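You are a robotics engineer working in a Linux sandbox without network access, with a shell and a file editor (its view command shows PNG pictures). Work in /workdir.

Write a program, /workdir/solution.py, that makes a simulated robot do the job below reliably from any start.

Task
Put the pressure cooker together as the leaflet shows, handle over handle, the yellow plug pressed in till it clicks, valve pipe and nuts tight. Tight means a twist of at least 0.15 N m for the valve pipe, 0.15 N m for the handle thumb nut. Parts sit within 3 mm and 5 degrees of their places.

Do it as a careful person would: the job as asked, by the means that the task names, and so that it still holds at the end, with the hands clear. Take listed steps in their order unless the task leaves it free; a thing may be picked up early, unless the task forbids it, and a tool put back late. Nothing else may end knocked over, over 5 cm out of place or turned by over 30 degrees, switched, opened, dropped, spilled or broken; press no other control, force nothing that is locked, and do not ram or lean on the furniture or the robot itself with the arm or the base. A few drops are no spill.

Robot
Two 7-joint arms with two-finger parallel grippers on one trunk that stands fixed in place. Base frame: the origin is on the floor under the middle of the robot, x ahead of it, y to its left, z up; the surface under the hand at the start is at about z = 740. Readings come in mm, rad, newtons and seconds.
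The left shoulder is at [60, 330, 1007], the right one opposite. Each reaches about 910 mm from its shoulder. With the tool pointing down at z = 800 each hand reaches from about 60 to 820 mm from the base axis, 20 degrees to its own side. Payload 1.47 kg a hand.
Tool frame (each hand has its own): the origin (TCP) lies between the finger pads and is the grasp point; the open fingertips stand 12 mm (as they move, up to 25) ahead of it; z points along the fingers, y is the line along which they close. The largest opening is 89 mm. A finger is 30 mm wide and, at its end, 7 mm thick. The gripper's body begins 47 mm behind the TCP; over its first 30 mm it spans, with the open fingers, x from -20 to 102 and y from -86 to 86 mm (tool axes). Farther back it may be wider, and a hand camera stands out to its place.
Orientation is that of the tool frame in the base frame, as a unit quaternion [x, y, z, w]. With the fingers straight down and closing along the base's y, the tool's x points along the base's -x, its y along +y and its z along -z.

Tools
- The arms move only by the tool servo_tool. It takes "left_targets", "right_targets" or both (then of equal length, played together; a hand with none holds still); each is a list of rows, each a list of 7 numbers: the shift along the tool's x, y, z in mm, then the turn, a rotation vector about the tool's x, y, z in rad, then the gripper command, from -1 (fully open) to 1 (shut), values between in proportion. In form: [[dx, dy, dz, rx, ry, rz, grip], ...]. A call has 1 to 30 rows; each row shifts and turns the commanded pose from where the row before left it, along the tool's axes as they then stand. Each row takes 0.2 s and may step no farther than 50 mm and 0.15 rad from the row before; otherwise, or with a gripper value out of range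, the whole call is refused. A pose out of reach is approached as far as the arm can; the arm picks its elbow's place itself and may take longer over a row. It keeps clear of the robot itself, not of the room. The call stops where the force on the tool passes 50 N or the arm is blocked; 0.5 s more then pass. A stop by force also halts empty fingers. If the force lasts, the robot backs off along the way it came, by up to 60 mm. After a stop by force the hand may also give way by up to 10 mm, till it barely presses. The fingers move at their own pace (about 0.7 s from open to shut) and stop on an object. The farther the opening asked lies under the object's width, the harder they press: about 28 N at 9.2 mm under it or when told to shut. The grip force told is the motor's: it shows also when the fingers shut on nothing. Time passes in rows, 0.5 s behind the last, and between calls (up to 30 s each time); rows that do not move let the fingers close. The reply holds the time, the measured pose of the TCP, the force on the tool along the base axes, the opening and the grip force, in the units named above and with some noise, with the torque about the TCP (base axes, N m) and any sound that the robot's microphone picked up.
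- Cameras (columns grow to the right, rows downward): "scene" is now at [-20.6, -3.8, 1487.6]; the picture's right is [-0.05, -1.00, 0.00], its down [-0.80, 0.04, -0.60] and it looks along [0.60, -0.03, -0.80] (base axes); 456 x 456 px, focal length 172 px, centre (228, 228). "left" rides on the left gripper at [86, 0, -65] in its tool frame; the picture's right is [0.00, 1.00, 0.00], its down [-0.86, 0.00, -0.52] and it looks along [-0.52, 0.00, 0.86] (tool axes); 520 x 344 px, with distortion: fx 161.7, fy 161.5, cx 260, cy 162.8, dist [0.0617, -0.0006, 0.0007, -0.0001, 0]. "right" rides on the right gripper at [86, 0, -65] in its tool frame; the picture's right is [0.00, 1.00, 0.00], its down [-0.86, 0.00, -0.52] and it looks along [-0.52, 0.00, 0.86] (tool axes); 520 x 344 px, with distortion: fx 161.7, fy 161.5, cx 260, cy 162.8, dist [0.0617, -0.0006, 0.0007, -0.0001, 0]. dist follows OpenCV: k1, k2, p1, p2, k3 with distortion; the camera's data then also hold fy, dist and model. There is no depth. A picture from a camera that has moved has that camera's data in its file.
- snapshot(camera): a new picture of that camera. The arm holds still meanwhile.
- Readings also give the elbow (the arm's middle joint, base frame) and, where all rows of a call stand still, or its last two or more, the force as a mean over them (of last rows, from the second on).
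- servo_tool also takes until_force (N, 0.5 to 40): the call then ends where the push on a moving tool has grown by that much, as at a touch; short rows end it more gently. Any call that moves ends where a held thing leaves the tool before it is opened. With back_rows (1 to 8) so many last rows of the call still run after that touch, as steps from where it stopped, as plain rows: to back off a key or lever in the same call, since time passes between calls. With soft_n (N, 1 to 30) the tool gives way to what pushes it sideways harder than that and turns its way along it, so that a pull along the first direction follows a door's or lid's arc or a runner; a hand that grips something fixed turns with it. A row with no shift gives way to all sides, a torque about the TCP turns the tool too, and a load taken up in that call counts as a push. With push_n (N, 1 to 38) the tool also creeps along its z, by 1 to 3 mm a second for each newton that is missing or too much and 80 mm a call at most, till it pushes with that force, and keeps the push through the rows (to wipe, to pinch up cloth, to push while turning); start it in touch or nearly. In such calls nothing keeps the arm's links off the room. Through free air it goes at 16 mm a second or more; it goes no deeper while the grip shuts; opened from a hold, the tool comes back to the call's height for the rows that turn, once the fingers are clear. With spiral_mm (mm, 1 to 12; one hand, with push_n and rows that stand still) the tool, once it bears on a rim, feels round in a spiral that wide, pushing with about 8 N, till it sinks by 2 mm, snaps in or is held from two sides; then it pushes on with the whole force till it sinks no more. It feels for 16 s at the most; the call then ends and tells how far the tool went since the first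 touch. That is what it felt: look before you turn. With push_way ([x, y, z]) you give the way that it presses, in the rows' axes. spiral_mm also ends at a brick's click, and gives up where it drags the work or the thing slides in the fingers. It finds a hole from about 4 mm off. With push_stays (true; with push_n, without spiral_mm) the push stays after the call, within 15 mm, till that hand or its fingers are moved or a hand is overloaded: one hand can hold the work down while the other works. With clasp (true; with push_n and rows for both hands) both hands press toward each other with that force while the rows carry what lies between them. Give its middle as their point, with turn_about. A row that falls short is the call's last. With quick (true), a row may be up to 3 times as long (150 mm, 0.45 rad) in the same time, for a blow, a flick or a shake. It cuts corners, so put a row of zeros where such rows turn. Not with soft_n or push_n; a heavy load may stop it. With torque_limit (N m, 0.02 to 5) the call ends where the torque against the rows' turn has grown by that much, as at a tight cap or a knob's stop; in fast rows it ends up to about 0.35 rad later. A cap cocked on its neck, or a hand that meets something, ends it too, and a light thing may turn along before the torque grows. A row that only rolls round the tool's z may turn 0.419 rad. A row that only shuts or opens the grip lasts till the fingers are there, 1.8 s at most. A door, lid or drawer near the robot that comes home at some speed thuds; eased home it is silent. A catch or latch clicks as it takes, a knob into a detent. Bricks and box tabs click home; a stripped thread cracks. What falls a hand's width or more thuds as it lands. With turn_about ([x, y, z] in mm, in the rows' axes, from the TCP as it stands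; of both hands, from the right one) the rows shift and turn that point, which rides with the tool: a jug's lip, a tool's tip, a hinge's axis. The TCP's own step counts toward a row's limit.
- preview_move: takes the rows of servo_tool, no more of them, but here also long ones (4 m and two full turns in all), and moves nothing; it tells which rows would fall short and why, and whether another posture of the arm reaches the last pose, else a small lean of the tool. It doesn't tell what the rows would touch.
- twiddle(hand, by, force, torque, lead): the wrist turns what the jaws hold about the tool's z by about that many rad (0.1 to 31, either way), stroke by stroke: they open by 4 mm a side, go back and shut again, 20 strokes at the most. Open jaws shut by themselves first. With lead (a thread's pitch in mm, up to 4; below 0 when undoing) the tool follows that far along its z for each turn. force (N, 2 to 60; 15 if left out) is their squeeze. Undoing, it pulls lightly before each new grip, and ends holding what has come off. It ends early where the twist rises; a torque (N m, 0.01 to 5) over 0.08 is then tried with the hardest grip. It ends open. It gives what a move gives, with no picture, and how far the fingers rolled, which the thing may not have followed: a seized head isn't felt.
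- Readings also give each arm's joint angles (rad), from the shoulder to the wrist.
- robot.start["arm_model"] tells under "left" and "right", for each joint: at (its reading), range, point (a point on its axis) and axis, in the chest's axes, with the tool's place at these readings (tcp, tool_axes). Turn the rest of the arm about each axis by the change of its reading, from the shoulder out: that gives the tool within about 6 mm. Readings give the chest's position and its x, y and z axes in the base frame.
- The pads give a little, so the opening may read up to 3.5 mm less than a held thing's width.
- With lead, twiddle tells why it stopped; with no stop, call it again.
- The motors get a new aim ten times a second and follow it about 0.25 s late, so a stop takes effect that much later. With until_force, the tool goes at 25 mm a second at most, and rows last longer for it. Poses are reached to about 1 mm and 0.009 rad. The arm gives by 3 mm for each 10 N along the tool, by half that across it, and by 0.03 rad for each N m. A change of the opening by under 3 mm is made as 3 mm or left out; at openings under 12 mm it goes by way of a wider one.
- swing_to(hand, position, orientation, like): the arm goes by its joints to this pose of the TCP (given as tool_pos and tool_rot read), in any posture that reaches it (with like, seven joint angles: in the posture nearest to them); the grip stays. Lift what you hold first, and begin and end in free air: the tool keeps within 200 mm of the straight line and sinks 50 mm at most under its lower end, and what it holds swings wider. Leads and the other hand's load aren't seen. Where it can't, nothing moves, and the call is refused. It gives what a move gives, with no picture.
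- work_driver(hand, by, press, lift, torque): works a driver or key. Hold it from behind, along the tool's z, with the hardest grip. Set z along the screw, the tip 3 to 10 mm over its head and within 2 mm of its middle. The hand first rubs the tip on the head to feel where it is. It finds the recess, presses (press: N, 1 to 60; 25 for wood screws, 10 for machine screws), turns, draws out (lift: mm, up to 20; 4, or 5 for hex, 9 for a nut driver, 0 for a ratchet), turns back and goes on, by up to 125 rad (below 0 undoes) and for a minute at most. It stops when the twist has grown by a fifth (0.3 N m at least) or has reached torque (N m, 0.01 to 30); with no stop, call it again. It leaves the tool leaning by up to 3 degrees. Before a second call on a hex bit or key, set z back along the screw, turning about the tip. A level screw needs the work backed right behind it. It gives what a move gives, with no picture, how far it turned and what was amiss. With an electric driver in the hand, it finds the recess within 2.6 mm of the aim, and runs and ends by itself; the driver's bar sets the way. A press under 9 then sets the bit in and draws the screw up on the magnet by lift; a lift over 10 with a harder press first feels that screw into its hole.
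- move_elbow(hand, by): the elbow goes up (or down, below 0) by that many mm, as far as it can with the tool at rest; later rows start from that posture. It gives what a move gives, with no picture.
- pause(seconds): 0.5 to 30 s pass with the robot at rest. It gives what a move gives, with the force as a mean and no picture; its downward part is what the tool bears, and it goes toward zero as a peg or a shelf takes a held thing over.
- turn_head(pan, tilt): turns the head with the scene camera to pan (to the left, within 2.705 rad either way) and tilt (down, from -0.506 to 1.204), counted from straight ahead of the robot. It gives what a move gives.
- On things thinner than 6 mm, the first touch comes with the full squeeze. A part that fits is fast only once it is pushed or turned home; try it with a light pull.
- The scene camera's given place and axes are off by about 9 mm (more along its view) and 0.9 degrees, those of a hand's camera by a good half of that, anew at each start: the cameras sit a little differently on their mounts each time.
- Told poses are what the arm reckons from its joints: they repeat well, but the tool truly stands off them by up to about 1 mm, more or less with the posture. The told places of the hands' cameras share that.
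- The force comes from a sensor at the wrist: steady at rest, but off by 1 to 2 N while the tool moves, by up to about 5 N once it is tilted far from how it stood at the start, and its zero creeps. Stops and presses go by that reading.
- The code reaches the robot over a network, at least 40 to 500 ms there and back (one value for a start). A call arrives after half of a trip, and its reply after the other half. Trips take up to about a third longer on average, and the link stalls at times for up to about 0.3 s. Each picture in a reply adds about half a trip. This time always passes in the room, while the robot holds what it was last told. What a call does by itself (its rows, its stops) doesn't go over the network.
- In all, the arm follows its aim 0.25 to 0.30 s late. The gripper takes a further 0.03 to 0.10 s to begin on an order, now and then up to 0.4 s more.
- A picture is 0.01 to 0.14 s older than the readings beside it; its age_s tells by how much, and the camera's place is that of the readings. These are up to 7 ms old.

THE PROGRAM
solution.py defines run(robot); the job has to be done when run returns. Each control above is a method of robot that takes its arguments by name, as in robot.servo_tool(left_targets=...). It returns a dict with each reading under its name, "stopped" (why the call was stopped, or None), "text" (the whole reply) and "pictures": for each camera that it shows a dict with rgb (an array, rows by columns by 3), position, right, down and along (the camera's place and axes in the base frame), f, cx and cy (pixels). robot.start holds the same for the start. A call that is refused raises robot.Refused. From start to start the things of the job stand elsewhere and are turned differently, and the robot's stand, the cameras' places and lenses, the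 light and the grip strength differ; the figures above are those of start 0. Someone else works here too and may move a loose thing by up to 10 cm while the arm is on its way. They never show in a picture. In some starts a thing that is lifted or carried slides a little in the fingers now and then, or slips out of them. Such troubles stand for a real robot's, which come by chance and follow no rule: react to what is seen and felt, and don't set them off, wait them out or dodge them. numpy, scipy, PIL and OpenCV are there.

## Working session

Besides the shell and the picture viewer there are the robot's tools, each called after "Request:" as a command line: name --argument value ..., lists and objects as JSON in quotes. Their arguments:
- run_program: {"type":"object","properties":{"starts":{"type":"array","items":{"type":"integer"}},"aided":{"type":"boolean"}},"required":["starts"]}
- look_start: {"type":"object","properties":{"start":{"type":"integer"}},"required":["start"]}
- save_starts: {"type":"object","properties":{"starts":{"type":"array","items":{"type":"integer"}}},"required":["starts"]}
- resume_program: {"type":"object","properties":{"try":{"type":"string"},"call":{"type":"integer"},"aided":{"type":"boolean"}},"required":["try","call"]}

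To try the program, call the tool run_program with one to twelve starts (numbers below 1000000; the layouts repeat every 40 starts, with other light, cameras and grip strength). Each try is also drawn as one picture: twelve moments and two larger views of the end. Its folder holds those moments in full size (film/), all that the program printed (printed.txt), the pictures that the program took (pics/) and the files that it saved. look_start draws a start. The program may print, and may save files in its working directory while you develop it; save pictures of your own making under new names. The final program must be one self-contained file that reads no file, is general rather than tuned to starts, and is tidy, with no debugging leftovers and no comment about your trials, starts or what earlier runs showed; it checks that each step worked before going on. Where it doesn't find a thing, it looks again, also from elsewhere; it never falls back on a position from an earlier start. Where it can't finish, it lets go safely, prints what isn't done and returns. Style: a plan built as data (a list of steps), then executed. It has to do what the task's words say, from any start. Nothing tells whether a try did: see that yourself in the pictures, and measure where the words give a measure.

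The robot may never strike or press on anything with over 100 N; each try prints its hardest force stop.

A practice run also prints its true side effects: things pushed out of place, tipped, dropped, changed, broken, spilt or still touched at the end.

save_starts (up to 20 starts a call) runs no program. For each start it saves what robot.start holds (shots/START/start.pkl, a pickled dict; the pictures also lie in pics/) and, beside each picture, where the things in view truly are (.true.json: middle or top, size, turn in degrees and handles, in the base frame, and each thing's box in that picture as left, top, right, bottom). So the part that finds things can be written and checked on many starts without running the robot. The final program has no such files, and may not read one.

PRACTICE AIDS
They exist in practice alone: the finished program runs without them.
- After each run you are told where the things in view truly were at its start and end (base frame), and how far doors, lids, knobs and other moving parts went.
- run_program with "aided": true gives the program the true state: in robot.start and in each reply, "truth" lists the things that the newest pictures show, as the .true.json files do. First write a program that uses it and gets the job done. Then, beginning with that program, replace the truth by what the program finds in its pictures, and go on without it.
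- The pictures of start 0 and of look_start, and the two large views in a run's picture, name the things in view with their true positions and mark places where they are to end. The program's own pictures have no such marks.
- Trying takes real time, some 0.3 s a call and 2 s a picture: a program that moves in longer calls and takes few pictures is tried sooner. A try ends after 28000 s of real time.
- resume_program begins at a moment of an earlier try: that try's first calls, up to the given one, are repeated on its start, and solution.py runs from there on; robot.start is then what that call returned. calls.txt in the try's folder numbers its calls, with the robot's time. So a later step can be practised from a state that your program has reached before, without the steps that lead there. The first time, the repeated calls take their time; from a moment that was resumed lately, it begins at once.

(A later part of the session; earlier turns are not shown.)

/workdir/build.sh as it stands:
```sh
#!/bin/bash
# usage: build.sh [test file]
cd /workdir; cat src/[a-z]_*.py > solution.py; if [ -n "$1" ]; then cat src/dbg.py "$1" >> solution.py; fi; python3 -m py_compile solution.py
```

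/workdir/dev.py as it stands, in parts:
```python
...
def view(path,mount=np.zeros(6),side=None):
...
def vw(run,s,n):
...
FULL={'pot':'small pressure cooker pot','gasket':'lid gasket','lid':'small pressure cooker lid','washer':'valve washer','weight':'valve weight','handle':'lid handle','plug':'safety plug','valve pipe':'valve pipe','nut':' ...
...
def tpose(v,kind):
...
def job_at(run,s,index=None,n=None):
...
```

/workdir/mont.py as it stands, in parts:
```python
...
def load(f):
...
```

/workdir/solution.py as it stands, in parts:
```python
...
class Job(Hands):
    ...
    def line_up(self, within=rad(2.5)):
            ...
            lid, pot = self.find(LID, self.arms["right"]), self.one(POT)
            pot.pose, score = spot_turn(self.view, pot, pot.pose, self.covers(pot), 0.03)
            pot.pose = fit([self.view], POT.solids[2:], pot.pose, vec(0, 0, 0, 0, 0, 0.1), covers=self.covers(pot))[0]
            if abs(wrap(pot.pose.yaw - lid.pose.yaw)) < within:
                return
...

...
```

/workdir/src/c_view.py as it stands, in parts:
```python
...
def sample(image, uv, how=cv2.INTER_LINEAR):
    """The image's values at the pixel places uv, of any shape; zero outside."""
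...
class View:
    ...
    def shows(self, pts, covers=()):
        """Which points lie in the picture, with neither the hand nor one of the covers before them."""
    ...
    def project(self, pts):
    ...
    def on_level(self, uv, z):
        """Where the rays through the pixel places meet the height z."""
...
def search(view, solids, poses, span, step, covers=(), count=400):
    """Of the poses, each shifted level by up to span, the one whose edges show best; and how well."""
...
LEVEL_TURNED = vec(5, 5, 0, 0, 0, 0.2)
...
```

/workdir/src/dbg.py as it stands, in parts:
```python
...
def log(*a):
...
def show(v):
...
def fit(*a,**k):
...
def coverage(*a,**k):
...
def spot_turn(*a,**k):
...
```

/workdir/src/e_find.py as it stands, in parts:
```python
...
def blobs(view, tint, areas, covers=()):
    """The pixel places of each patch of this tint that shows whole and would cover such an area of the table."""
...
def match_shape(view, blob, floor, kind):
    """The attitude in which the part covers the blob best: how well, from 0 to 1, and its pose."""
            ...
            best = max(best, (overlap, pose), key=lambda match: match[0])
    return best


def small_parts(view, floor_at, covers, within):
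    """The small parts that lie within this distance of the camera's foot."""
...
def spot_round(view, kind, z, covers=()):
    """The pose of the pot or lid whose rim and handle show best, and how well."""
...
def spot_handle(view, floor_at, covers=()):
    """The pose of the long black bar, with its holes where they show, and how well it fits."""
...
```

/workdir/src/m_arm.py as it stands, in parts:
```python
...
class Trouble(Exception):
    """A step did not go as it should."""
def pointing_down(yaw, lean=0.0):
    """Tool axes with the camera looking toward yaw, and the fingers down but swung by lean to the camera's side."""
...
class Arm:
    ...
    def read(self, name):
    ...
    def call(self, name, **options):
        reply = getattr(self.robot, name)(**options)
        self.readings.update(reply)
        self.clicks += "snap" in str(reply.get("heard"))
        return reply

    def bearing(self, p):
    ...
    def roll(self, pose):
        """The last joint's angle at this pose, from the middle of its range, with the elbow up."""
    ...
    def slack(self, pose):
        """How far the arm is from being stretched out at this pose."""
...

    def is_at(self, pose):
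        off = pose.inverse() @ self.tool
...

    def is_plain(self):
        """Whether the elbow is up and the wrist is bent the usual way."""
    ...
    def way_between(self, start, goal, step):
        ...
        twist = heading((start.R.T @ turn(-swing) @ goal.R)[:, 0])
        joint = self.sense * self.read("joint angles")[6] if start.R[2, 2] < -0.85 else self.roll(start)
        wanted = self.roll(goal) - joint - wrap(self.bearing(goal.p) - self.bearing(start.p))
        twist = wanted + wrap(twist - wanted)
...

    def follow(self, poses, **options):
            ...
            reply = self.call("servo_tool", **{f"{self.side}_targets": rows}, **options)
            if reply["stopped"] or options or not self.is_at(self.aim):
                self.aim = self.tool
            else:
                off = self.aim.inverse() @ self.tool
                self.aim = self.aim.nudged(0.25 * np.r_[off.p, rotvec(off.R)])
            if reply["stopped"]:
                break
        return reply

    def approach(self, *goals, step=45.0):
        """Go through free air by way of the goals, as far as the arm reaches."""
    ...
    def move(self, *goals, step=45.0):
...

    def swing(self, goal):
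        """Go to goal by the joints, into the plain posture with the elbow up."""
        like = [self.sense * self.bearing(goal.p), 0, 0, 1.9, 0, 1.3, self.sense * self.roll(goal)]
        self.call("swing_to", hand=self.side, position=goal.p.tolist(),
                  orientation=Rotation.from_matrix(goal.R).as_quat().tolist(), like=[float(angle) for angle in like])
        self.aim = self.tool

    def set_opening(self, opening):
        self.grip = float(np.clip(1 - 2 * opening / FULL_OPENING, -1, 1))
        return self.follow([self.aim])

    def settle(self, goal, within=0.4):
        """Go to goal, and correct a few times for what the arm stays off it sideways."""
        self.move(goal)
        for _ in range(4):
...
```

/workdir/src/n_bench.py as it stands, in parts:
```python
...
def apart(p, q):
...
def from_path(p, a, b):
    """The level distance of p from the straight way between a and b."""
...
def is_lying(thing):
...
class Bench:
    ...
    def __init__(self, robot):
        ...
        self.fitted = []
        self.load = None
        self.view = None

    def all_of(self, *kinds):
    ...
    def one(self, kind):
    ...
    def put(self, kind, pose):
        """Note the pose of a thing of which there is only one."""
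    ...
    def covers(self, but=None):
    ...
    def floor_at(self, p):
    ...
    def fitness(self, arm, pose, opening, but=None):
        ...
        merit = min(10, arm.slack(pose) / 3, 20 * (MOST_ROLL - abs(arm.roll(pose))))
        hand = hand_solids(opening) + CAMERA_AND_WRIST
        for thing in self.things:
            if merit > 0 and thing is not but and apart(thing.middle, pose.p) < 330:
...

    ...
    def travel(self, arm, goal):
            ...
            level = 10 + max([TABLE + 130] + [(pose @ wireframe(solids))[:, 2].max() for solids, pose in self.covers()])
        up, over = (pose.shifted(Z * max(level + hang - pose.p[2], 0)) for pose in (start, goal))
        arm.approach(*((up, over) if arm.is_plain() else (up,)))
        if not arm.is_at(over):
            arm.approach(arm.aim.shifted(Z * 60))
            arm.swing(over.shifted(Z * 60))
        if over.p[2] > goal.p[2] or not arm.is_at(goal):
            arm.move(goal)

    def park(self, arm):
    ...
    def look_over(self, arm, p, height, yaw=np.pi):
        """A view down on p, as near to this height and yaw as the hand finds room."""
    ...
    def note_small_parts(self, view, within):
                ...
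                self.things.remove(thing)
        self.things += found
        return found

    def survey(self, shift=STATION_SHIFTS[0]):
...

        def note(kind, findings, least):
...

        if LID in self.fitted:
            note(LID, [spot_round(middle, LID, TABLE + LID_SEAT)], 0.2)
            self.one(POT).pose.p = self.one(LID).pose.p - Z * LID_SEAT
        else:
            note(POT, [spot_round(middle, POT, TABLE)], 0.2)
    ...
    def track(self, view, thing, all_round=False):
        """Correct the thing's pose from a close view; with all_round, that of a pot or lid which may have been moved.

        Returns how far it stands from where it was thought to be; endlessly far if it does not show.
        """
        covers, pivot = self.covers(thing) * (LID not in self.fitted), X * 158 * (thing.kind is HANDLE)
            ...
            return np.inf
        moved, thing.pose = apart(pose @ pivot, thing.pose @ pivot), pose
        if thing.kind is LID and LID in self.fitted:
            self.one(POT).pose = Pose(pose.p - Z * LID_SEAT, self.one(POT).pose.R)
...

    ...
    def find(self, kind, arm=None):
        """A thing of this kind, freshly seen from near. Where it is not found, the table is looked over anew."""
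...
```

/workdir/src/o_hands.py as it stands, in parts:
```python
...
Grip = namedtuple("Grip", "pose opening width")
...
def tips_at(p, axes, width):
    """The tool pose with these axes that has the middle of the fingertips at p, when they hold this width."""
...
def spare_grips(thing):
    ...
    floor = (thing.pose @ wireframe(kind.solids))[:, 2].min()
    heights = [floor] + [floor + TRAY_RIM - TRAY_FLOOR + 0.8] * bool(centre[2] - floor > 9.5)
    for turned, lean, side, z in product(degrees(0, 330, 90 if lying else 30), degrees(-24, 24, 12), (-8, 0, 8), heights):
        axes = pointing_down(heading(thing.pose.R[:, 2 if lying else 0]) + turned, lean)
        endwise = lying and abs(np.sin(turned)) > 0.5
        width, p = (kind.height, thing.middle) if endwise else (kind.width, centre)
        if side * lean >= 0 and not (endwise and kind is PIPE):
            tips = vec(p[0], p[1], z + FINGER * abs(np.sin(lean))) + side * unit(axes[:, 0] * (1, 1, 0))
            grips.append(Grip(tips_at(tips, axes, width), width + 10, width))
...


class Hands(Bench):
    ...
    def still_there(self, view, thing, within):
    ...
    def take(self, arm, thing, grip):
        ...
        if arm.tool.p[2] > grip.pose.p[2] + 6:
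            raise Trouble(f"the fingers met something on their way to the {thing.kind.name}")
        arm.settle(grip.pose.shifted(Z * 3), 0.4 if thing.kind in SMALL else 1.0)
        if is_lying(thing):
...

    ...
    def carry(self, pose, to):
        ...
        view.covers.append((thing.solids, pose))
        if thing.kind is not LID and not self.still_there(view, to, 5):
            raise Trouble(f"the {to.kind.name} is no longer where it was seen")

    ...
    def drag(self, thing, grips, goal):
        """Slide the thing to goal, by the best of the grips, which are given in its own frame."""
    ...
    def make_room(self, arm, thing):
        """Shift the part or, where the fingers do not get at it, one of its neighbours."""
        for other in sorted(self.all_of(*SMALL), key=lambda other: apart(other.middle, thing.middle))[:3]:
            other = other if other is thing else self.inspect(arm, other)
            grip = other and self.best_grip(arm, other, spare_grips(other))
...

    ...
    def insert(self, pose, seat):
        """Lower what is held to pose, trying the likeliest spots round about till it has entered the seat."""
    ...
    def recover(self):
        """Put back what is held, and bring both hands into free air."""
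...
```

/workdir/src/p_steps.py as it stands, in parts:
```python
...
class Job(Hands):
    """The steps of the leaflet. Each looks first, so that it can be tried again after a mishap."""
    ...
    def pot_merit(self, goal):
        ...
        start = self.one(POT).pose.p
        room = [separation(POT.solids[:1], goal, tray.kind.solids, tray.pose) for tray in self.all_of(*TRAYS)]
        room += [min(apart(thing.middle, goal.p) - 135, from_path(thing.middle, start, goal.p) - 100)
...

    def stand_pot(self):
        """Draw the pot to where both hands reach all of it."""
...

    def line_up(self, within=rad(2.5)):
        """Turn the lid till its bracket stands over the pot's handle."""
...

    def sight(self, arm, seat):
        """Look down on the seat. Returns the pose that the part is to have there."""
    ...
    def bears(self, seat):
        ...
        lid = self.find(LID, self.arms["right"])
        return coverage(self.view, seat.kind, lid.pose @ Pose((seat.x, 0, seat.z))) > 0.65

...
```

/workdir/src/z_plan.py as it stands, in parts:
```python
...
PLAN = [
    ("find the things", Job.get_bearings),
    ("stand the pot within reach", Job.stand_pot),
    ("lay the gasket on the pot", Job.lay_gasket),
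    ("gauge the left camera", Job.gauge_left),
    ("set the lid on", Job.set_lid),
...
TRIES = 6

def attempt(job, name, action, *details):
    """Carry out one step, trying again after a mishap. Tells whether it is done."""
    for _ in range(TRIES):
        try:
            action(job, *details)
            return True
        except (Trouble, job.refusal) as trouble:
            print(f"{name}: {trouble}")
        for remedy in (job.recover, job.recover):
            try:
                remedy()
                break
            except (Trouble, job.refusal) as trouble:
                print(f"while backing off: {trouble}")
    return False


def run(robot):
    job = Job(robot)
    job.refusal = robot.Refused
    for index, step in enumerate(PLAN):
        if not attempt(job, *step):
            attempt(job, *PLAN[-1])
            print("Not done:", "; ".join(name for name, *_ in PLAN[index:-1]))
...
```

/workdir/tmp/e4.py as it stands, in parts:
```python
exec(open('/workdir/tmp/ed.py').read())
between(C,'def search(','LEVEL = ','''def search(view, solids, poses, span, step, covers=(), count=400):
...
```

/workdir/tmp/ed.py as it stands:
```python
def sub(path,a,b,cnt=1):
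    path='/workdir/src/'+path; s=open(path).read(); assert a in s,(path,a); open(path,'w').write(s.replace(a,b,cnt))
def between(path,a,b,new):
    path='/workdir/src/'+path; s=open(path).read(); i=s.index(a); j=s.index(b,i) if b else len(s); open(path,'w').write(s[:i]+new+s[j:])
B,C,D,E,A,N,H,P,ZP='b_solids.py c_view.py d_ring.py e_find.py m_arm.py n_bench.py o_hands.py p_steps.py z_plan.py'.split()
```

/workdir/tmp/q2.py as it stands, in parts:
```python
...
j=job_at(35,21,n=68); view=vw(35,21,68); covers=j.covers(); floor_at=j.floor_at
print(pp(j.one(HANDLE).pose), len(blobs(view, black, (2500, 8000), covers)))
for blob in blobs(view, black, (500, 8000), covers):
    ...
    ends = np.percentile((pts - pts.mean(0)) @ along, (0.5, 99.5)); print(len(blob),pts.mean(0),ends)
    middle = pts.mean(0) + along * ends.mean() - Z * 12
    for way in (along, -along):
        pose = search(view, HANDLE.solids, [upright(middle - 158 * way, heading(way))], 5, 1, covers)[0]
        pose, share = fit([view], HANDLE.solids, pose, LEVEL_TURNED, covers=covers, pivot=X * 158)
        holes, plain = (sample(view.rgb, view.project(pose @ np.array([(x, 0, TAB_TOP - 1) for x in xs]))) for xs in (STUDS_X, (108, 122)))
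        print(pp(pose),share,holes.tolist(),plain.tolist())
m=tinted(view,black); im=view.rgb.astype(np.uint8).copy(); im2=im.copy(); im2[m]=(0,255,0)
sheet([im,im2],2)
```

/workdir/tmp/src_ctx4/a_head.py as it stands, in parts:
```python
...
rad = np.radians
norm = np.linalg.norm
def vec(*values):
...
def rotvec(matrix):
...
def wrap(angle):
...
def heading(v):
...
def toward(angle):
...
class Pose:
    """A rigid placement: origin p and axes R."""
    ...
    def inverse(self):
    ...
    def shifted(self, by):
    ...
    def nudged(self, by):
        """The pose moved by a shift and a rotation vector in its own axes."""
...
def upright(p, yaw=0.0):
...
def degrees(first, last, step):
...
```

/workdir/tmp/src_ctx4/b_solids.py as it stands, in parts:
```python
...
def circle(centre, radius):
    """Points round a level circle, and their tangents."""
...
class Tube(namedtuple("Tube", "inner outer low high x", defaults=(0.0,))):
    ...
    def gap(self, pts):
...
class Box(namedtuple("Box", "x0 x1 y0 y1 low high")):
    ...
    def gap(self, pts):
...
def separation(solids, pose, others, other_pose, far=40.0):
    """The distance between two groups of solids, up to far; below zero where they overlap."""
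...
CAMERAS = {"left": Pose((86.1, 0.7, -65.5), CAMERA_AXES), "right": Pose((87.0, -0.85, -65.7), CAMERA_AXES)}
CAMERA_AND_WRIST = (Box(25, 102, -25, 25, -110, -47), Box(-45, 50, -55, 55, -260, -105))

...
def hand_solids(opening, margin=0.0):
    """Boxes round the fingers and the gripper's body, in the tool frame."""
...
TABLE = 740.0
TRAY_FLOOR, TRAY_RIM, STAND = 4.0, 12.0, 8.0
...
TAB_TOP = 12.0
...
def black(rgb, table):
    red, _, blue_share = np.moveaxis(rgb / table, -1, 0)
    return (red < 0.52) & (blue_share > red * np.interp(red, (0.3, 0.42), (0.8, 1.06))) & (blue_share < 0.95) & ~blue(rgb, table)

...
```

View /workdir/tmp/m.png

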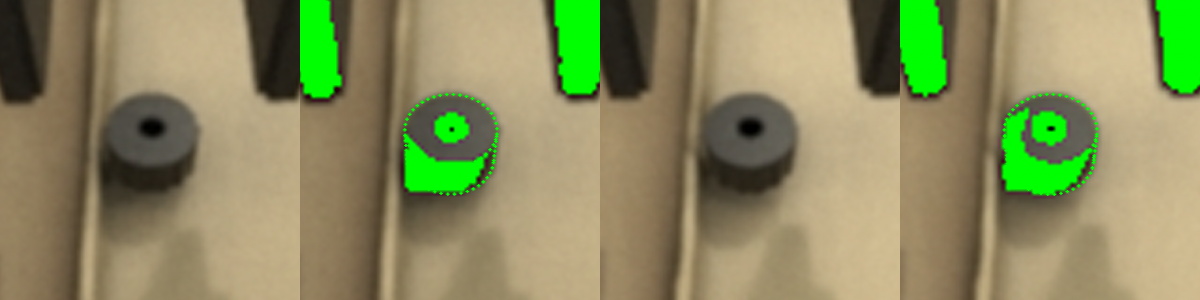

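```bash
cd /workdir && cat > tmp/blk.py <<'E'
import sys,re; sys.path.insert(0,'/workdir')
from dev import *
import dev
def mk(hi,k):
    def black2(rgb, table):
        red, _, bs = np.moveaxis(rgb / table, -1, 0)
        return (red < hi) & (bs > red * np.interp(red, (0.3, 0.42,0.52,0.6), (0.8, 1.06,1.06 if hi<.53 else 1.12,k))) & (bs < (0.95 if hi<.53 else 1.05)) & ~blue(rgb, table)
    return black2
F=[mk(.52,1.06),mk(.68,1.2),mk(.75,1.25)]
files=[f for f in sorted(glob.glob('runs/03[235]_start*/v*.pkl'))]
part=int(sys.argv[1]); res=np.zeros((3,2,4),int)
for f in files[part::2]:
    p,t=pickle.load(open(f,'rb'))
    if not t or not ('survey' in p['where'] or ('look_over' in p['where'] and 'look_across' not in p['where'])): continue
    m=re.search(r'runs/(\d+)_start(\d+)/v(\d+)',f); v=vw(*map(int,m.groups())); far='survey' in p['where']
    j=job_at(int(m[1]),int(m[2]),n=int(m[3]))
    if not j.one(POT): continue
    within=330 if far else 150
    T=[(x['name'],vec(*x['centre'])) for x in t if x['name'] in(FULL['nut'],FULL['weight']) and x['centre'][2]<780]
    need=[x for x in T if apart(x[1],v.camera.p)<within-10 and v.shows(circle(x[1],24)[0],j.covers()).all()]
    for i,b in enumerate(F):
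        found=[]
        for blob in blobs(v,b,(110,1500),j.covers()):
            q=v.on_level(blob.mean(0)[None],TABLE+12)[0]
            if apart(q,v.camera.p)<within:
                o,pose,kind=max(((*match_shape(v,blob,j.floor_at(q),k),k) for k in (WEIGHT,NUT)),key=lambda m:m[0])
                if o>.55: found.append(Thing(kind,pose))
        for n,c in need:
            near=[x for x in found if apart(x.middle,c)<16]
            k=0 if near and FULL[near[0].kind.name]==n and not is_lying(near[0]) else 1 if near else 2
            res[i,int(far),k]+=1
        res[i,int(far),3]+=sum(not any(apart(x.middle,c)<20 for n,c in T) for x in found)
print(res.reshape(3,8))
E
(python3 tmp/blk.py 0 > tmp/o0.txt &  python3 tmp/blk.py 1 > tmp/o1.txt; wait); echo "near ok/wrong/miss/ghost, far ok/wrong/miss/ghost"; cat tmp/o0.txt tmp/o1.txt
```

```text
near ok/wrong/miss/ghost, far ok/wrong/miss/ghost
[[95 12  1  0 17 19  0  1]
 [96 11  1  0 17 19  0  1]
 [95 12  1  0 17 19  0  1]]
[[101  12   3   0  22  33   0   0]
 [104  11   1   0  21  34   0   0]
 [102  13   1   0  20  35   0   0]]
```

```bash
cd /workdir && cp -r src tmp/src_ctx5 && cat > tmp/e1.py <<'E'
exec(open('/workdir/tmp/ed.py').read())
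sub(B,'''    return (red < 0.52) & (blue_share > red * np.interp(red, (0.3, 0.42), (0.8, 1.06))) & (blue_share < 0.95) & ~blue(rgb, table)''',
'''    greyer_than_shade = blue_share > red * np.interp(red, (0.3, 0.42, 0.6), (0.8, 1.06, 1.2))
    return (red < 0.68) & (blue_share < 1.05) & greyer_than_shade & ~blue(rgb, table)''')
sub(B,'Box(-45, 50, -55, 55, -260, -105)','Box(-45, 50, -55, 55, -260, -77)')
# arms
sub(A,'''        reply = getattr(self.robot, name)(**options)
''','''        try:
            reply = getattr(self.robot, name)(**options)
        except self.robot.Refused as refusal:
            raise Trouble(f"the robot refused: {refusal}")
''')
sub(A,'''        joint = self.sense * self.read("joint angles")[6] if start.R[2, 2] < -0.85 else self.roll(start)
''','''        plain = start.R[2, 2] < -0.85 and self.is_plain()
        joint = self.sense * self.read("joint angles")[6] if plain else self.roll(start)
''')
sub(A,'''            if reply["stopped"] or options or not self.is_at(self.aim):
                self.aim = self.tool
            else:
                off = self.aim.inverse() @ self.tool
                self.aim = self.aim.nudged(0.25 * np.r_[off.p, rotvec(off.R)])
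            if reply["stopped"]:
                break
''','''            if reply["stopped"] or not (options or self.is_at(self.aim)):
                self.aim = self.tool
                break
            off = self.aim.inverse() @ self.tool
            self.aim = self.tool if options else self.aim.nudged(0.25 * np.r_[off.p, rotvec(off.R)])
''')
between(A,'    def swing(self, goal):','    def set_opening','''    def swing(self, goal):
        """Go to goal by the joints, into the plain posture with the elbow up. Tells whether there was a way."""
        like = [self.sense * self.bearing(goal.p), 0, 0, 1.9, 0, 1.3, self.sense * self.roll(goal)]
        self.approach(self.aim.shifted(Z * 60))
        try:
            self.call("swing_to", hand=self.side, position=self.within_reach(goal.shifted(Z * 60)).p.tolist(),
                      orientation=Rotation.from_matrix(goal.R).as_quat().tolist(), like=[float(angle) for angle in like])
        except Trouble:
            return False
        self.aim = self.tool
        self.approach(goal)
        return True

''')
sub(A,'''    def is_at(self, pose):''','''    def within_reach(self, pose):
        """The pose, drawn in toward the shoulder if the arm would be stretched out there."""
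        inward = -toward(self.bearing(pose.p))
        poses = [pose.shifted(inward * by) for by in range(0, 200, 5)]
        return next((near for near in poses if self.slack(near) > 5), pose)

    def is_at(self, pose):''')
sub(N,'''        up, over = (pose.shifted(Z * max(level + hang - pose.p[2], 0)) for pose in (start, goal))
        arm.approach(*((up, over) if arm.is_plain() else (up,)))
        if not arm.is_at(over):
            arm.approach(arm.aim.shifted(Z * 60))
            arm.swing(over.shifted(Z * 60))
        if over.p[2] > goal.p[2] or not arm.is_at(goal):
            arm.move(goal)
''','''        up, over = (arm.within_reach(pose.shifted(Z * max(level + hang - pose.p[2], 0))) for pose in (start, goal))
        arm.approach(*((up, over) if arm.is_plain() else (up,)))
        if not (arm.is_at(over) or arm.swing(over)):
            arm.approach(over)
            if not (arm.is_at(over) or arm.swing(over)):
                raise Trouble(f"the {arm.side} arm finds no way")
        if norm(over.p - goal.p) > 0 or not arm.is_at(goal):
            arm.move(goal)
''')
sub(N,'''        self.load = None
        self.view = None
''','''        self.barred = []
        self.load = None
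        self.view = None
''')
sub(N,'''        hand = hand_solids(opening) + CAMERA_AND_WRIST
''','''        if any(norm(pose.p - other.p) < 15 and norm(rotvec(other.R.T @ pose.R)) < 0.6 for other in self.barred):
            merit = min(merit, 0.1)
        hand = hand_solids(opening) + CAMERA_AND_WRIST
''')
sub(H,'''            raise Trouble(f"the fingers met something on their way to the {thing.kind.name}")
''','''            self.barred.append(grip.pose)
            raise Trouble(f"the fingers met something on their way to the {thing.kind.name}")
''')
sub(N,'''            note(LID, [spot_round(middle, LID, TABLE + LID_SEAT)], 0.2)
            self.one(POT).pose.p = self.one(LID).pose.p - Z * LID_SEAT
''','''            pose, score = spot_round(middle, LID, TABLE + LID_SEAT)
            if score > 0.2 and apart(pose.p, self.one(LID).pose.p) > 20:
                self.put(LID, pose)
                self.one(POT).pose.p = pose.p - Z * LID_SEAT
''')
sub(N,'''        Returns how far it stands from where it was thought to be; endlessly far if it does not show.
''','''        Returns how far it stands or is turned from where it was thought to be; endlessly far if it does not show.
''')
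sub(N,'''        moved, thing.pose = apart(pose @ pivot, thing.pose @ pivot), pose
''','''        moved = max(apart(pose @ pivot, thing.pose @ pivot), 50 * abs(wrap(pose.yaw - thing.pose.yaw)) * all_round)
        thing.pose = pose
''')
sub(N,'''        self.things += found
        return found
''','''        found = [thing for thing in found if all(apart(thing.middle, pot.pose.p) > 95 for pot in self.all_of(POT))]
        self.things += found
        return found
''')
sub(H,'''    heights = [floor] + [floor + TRAY_RIM - TRAY_FLOOR + 0.8] * bool(centre[2] - floor > 9.5)
    for turned, lean, side, z in product(degrees(0, 330, 90 if lying else 30), degrees(-24, 24, 12), (-8, 0, 8), heights):
''','''    heights = floor, floor + TRAY_RIM - TRAY_FLOOR + 0.8
    for turned, lean, side, z in product(degrees(0, 330, 90 if lying else 30), degrees(-24, 24, 12), (-8, 0, 8), heights):
''')
sub(H,'''        if side * lean >= 0 and not (endwise and kind is PIPE):
''','''        if side * lean >= 0 and (kind is not PIPE if endwise else z < centre[2] - 0.7):
''')
sub(H,'''        for other in sorted(self.all_of(*SMALL), key=lambda other: apart(other.middle, thing.middle))[:3]:
''','''        near = [other for other in self.all_of(*SMALL) if apart(other.middle, thing.middle) < 75]
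        for other in sorted(near, key=lambda other: apart(other.middle, thing.middle)):
''')
sub(H,'not self.still_there(view, to, 5)','not self.still_there(view, to, 9)')
between(E,'        middle = pts.mean(0) + along * ends.mean() - Z * 12','    return best\n\n\ndef spot_tray','''        middle = pts.mean(0) + along * ends.mean() - Z * 12
        if abs(np.ptp(ends) - 152) > 60:
            continue
        ways = []
        for way in (along, -along):
            poses = [upright(middle, heading(way) + yaw) @ Pose(-158 * X) for yaw in degrees(-12, 12, 2)]
            pose = search(view, HANDLE.solids, poses, 30, 1.5, covers, 150)[0]
            pose, share = fit([view], HANDLE.solids, pose, LEVEL_TURNED, covers=covers, pivot=X * 158)
            holes, plain = (sample(view.rgb, view.project(pose @ np.array([(x, 0, TAB_TOP - 1) for x in xs])))
                            for xs in (STUDS_X, (108, 122)))
            ways.append((norm(holes - plain, axis=1).sum(), pose, share))
        best = max(best, max(ways, key=lambda way: way[0])[1:], key=lambda found: found[1])
''')
sub(E,'blobs(view, black, (2500, 8000), covers)','blobs(view, black, (2000, 9000), covers)')
between(P,'        room = [separation(POT.solids[:1]','    def stand_pot','''        trays = [Box(-165, 165, -120, 120, -1, 1).gap(tray.pose.inverse() @ goal.p[None])[0] - 84
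                 for tray in self.all_of(*TRAYS)]
        room = trays + [min(apart(thing.middle, goal.p) - 135, from_path(thing.middle, start, goal.p) - 100)
                        for thing in self.all_of(*SMALL) if apart(thing.middle, start) > 95]
        room += [apart(thing.middle, goal @ (X * 220)) - 110 for thing in self.all_of(HANDLE)]
        room += [self.arms[side].slack(Pose(goal @ vec(x, 0, 240), pointing_down(np.pi)))
                 for side, x in (("left", 0), ("right", STUDS_X[1]))]
        return -1 if min(trays) < 3 else 500 - norm(np.minimum(np.array(room) - 25, 0)) - 0.04 * abs(goal.p[1] + 20)

''')
between(P,'    def line_up(','    def sight','''    def find_pot_handle(self, arm):
        """See which way the pot's handle points under the lid, from other sides if need be."""
        pot = self.one(POT)
        for side in (None, *(pot.pose.yaw + degrees(0, 270, 90))):
            if side is not None:
                self.look_over(arm, pot.pose.p + Z * LIP + 55 * toward(side), 215, side + np.pi / 2)
            pose = spot_turn(self.view, pot, pot.pose, self.covers(pot), 0.03)[0]
            if coverage(self.view, POT, pose) > 0.6:
                pot.pose = fit([self.view], POT.solids[2:], pose, vec(0, 0, 0, 0, 0, 0.1), covers=self.covers(pot))[0]
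                return pot.pose.yaw
        raise Trouble("the pot's handle does not show")

    def line_up(self, within=rad(2.5)):
        """Turn the lid till its bracket stands over the pot's handle."""
        arm = self.arms["right"]
        grips = [Grip(tips_at(vec(122, 0, 10), pointing_down(yaw), 26), 46, 26) for yaw in (0, np.pi)]
        for _ in range(4):
            lid = self.find(LID, arm)
            yaw = self.find_pot_handle(arm)
            if abs(wrap(yaw - lid.pose.yaw)) < within:
                return
            self.drag(lid, grips, upright(lid.pose.p, yaw))
        raise Trouble("the lid did not come round")

''')
sub(P,'lid.pose @ Pose((seat.x, 0, seat.z))) > 0.65','lid.pose @ Pose((seat.x, 0, seat.z))) > 0.5')
between(ZP,'def attempt',None,'''def attempt(job, name, action, *details):
    """Carry out one step; after a mishap, back off and try again. Tells whether it is done."""
    for tried in range(TRIES):
        try:
            if tried:
                job.recover()
            action(job, *details)
            return True
        except Trouble as trouble:
            print(f"{name}: {trouble}")
    return False


def run(robot):
    job = Job(robot)
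    for index, step in enumerate(PLAN):
        if not attempt(job, *step):
            attempt(job, "let go", Job.recover)
            attempt(job, *PLAN[-1])
            print("Not done:", "; ".join(name for name, *_ in PLAN[index:-1]))
            return
    print("The pressure cooker is put together.")
''')
E
python3 tmp/e1.py && ./build.sh tmp/x0.py && cat > tmp/q4.py <<'E'
import sys,re; sys.path.insert(0,'/workdir')
from dev import *
import time
# handle direction and pot-handle coverage in stored views
for f in sorted(glob.glob('runs/035_start*/v*.pkl')):
    p,t=pickle.load(open(f,'rb')); m=re.search(r'runs/(\d+)_start(\d+)/v(\d+)',f); a=list(map(int,m.groups()))
    if sys.argv[1]=='h' and p['side']=='left' and 'handle' not in p['fitted'] and ('survey' in p['where'] or ('inspect' in p['where'] and 'weight' in p['fitted'])):
        v=vw(*a); j=job_at(a[0],a[1],n=a[2]); T=tpose(v,HANDLE); t0=time.time()
        pose,sh=spot_handle(v,j.floor_at,j.covers())
        if T is None: print(a,'no truth'); continue
        if pose is None: print(a,'none',j.one(LID) is not None); continue
        e=apart(pose@(X*158),T@(X*158)); y=np.degrees(wrap(pose.yaw-T.yaw))
        if e>6 or abs(y)>3 or 'survey' not in p['where']: print(a,'survey' in p['where'],f'{e:.1f} {y:.1f} sh {sh:.2f} {time.time()-t0:.1f}s')
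E
python3 tmp/q4.py h
```

```text
[35, 0, 1] True 7.8 0.2 sh 0.97 0.7s
[35, 0, 2] True 7.8 0.2 sh 0.96 0.6s
[35, 0, 61] False 0.7 0.1 sh 0.90 0.8s
[35, 11, 43] none True
[35, 11, 49] none True
[35, 12, 29] none True
[35, 14, 59] False 1.1 -0.2 sh 0.87 0.8s
[35, 17, 1] True 6.4 0.4 sh 0.91 0.7s
[35, 21, 1] True 9.5 -0.4 sh 0.84 0.7s
[35, 21, 47] none True
[35, 21, 68] False 1.2 -0.4 sh 0.93 0.8s
[35, 21, 73] False 0.4 -0.2 sh 0.95 0.8s
[35, 31, 59] False 1.4 0.2 sh 0.82 0.9s
[35, 35, 59] False 0.8 -0.2 sh 0.93 0.8s
[35, 36, 62] False 0.9 0.3 sh 0.92 0.8s
[35, 7, 1] True 9.2 -0.6 sh 0.93 0.7s
[35, 8, 57] False 0.9 -0.2 sh 0.89 0.8s
```

```bash
cd /workdir && cat > tmp/q5.py <<'E'
import sys,re; sys.path.insert(0,'/workdir')
from dev import *
out=[]
for d in sorted(glob.glob('runs/03[35]_start*')):
    m=re.search(r'runs/(\d+)_start(\d+)',d); r,s=map(int,m.groups())
    L=open(d+'/log.txt').read().split('\n'); on=False
    for i,l in enumerate(L):
        if '> line_up' in l: on=True
        if '=====' in l or '> sight' in l or '> hold_h' in l: on=False
        if on and 'look #' in l and 'right' in l and '< find lid' in L[i+3]:
            n=int(re.search(r'#(\d+)',l)[1]); v=vw(r,s,n); j=job_at(r,s,n=n); pot=j.one(POT); lid=j.one(LID)
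            j.track(v,lid,True)
            pose,sc=spot_turn(v,pot,pot.pose,j.covers(pot),0.03); T=tpose(v,POT)
            out.append(f"{s}:{coverage(v,POT,pose):.2f}/{sc:.2f}/{np.degrees(wrap(pose.yaw-T.yaw)) if T else np.nan:.0f}")
print(' '.join(out))
E
python3 tmp/q5.py
```

```text
0:0.95/0.35/-1 11:0.66/0.13/72 11:0.61/0.11/71 11:0.90/0.48/-1 11:0.29/0.08/173 11:0.90/0.42/-0 11:0.90/0.38/-1 11:0.90/0.36/-1 14:0.95/0.47/0 2:0.72/0.18/48 2:0.72/0.20/54 2:0.75/0.14/58 2:0.79/0.15/56 2:0.67/0.08/56 31:1.00/0.24/-0 35:1.00/0.27/0 36:0.92/0.43/-1 8:0.94/0.39/-1
```

```bash
cd /workdir && cat > tmp/q5.py <<'E'
import sys,re; sys.path.insert(0,'/workdir')
from dev import *
out=[]
for d in sorted(glob.glob('runs/03[235]_start*')):
    m=re.search(r'runs/(\d+)_start(\d+)',d); r,s=map(int,m.groups())
    L=open(d+'/log.txt').read().split('\n')
    for i,l in enumerate(L[:-1]):
        if 'look #' in l: n=int(re.search(r'#(\d+)',l)[1])
        if '< find lid' in l and 'spot_turn' in L[i+1] and s not in (2,11):
            v=vw(r,s,n); j=job_at(r,s,n=n); pot=j.one(POT); lid=j.one(LID)
            j.track(v,lid,True)
            pose,sc=spot_turn(v,pot,pot.pose,j.covers(pot),0.03); T=tpose(v,POT)
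            out.append(('H' if HANDLE in j.fitted else '')+f"{s}:{coverage(v,POT,pose):.2f}/{sc:.2f}/{np.degrees(wrap(pose.yaw-T.yaw)) if T else np.nan:.0f}")
print(' '.join(sorted(out)))
E
python3 tmp/q5.py
```

```text
0:0.77/0.27/-0 0:0.78/0.31/0 0:0.81/0.37/-0 12:0.81/0.27/-1 12:0.86/0.42/-0 13:0.76/0.24/-0 13:0.79/0.27/-1 13:0.84/0.26/-1 13:0.84/0.27/-1 13:0.85/0.34/-0 13:0.86/0.31/-0 14:0.82/0.27/1 14:0.82/0.30/1 14:0.87/0.40/1 17:0.78/0.27/-1 21:0.80/0.28/-0 21:0.81/0.31/-0 21:0.83/0.33/-0 22:0.84/0.29/-0 22:0.88/0.29/-0 22:0.91/0.38/-0 30:0.74/0.25/-1 30:0.75/0.24/0 30:0.83/0.31/-1 30:0.84/0.38/-2 30:0.88/0.42/-1 31:0.81/0.31/0 31:0.81/0.31/1 35:0.84/0.32/1 35:0.84/0.37/0 35:0.85/0.39/-0 35:0.86/0.32/0 36:0.82/0.28/0 36:0.82/0.28/0 3:0.78/0.27/-1 3:0.81/0.27/-0 3:0.85/0.32/-1 3:0.86/0.30/-0 5:0.77/0.23/-1 5:0.78/0.24/-0 5:0.80/0.36/-1 7:0.81/0.29/-0 7:0.82/0.32/-0 7:0.83/0.37/-1 7:0.84/0.40/-0 8:0.84/0.27/0 8:0.84/0.30/-0 H0:0.95/0.35/-1 H14:0.95/0.47/0 H31:1.00/0.24/-0 H35:1.00/0.27/0 H36:0.92/0.43/-1 H8:0.94/0.39/-1
```

```bash
cd /workdir && cat > tmp/e2.py <<'E'
exec(open('/workdir/tmp/ed.py').read())
sub(P,'''            pose = spot_turn(self.view, pot, pot.pose, self.covers(pot), 0.03)[0]
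            if coverage(self.view, POT, pose) > 0.6:
''','''            pose, score = spot_turn(self.view, pot, pot.pose, self.covers(pot), 0.03)
            if score > 0.21:
''')
E
python3 tmp/e2.py && ./build.sh tmp/x0.py && grep -n "score > 0.21" solution.py
```

```text
1528:            if score > 0.21:
```

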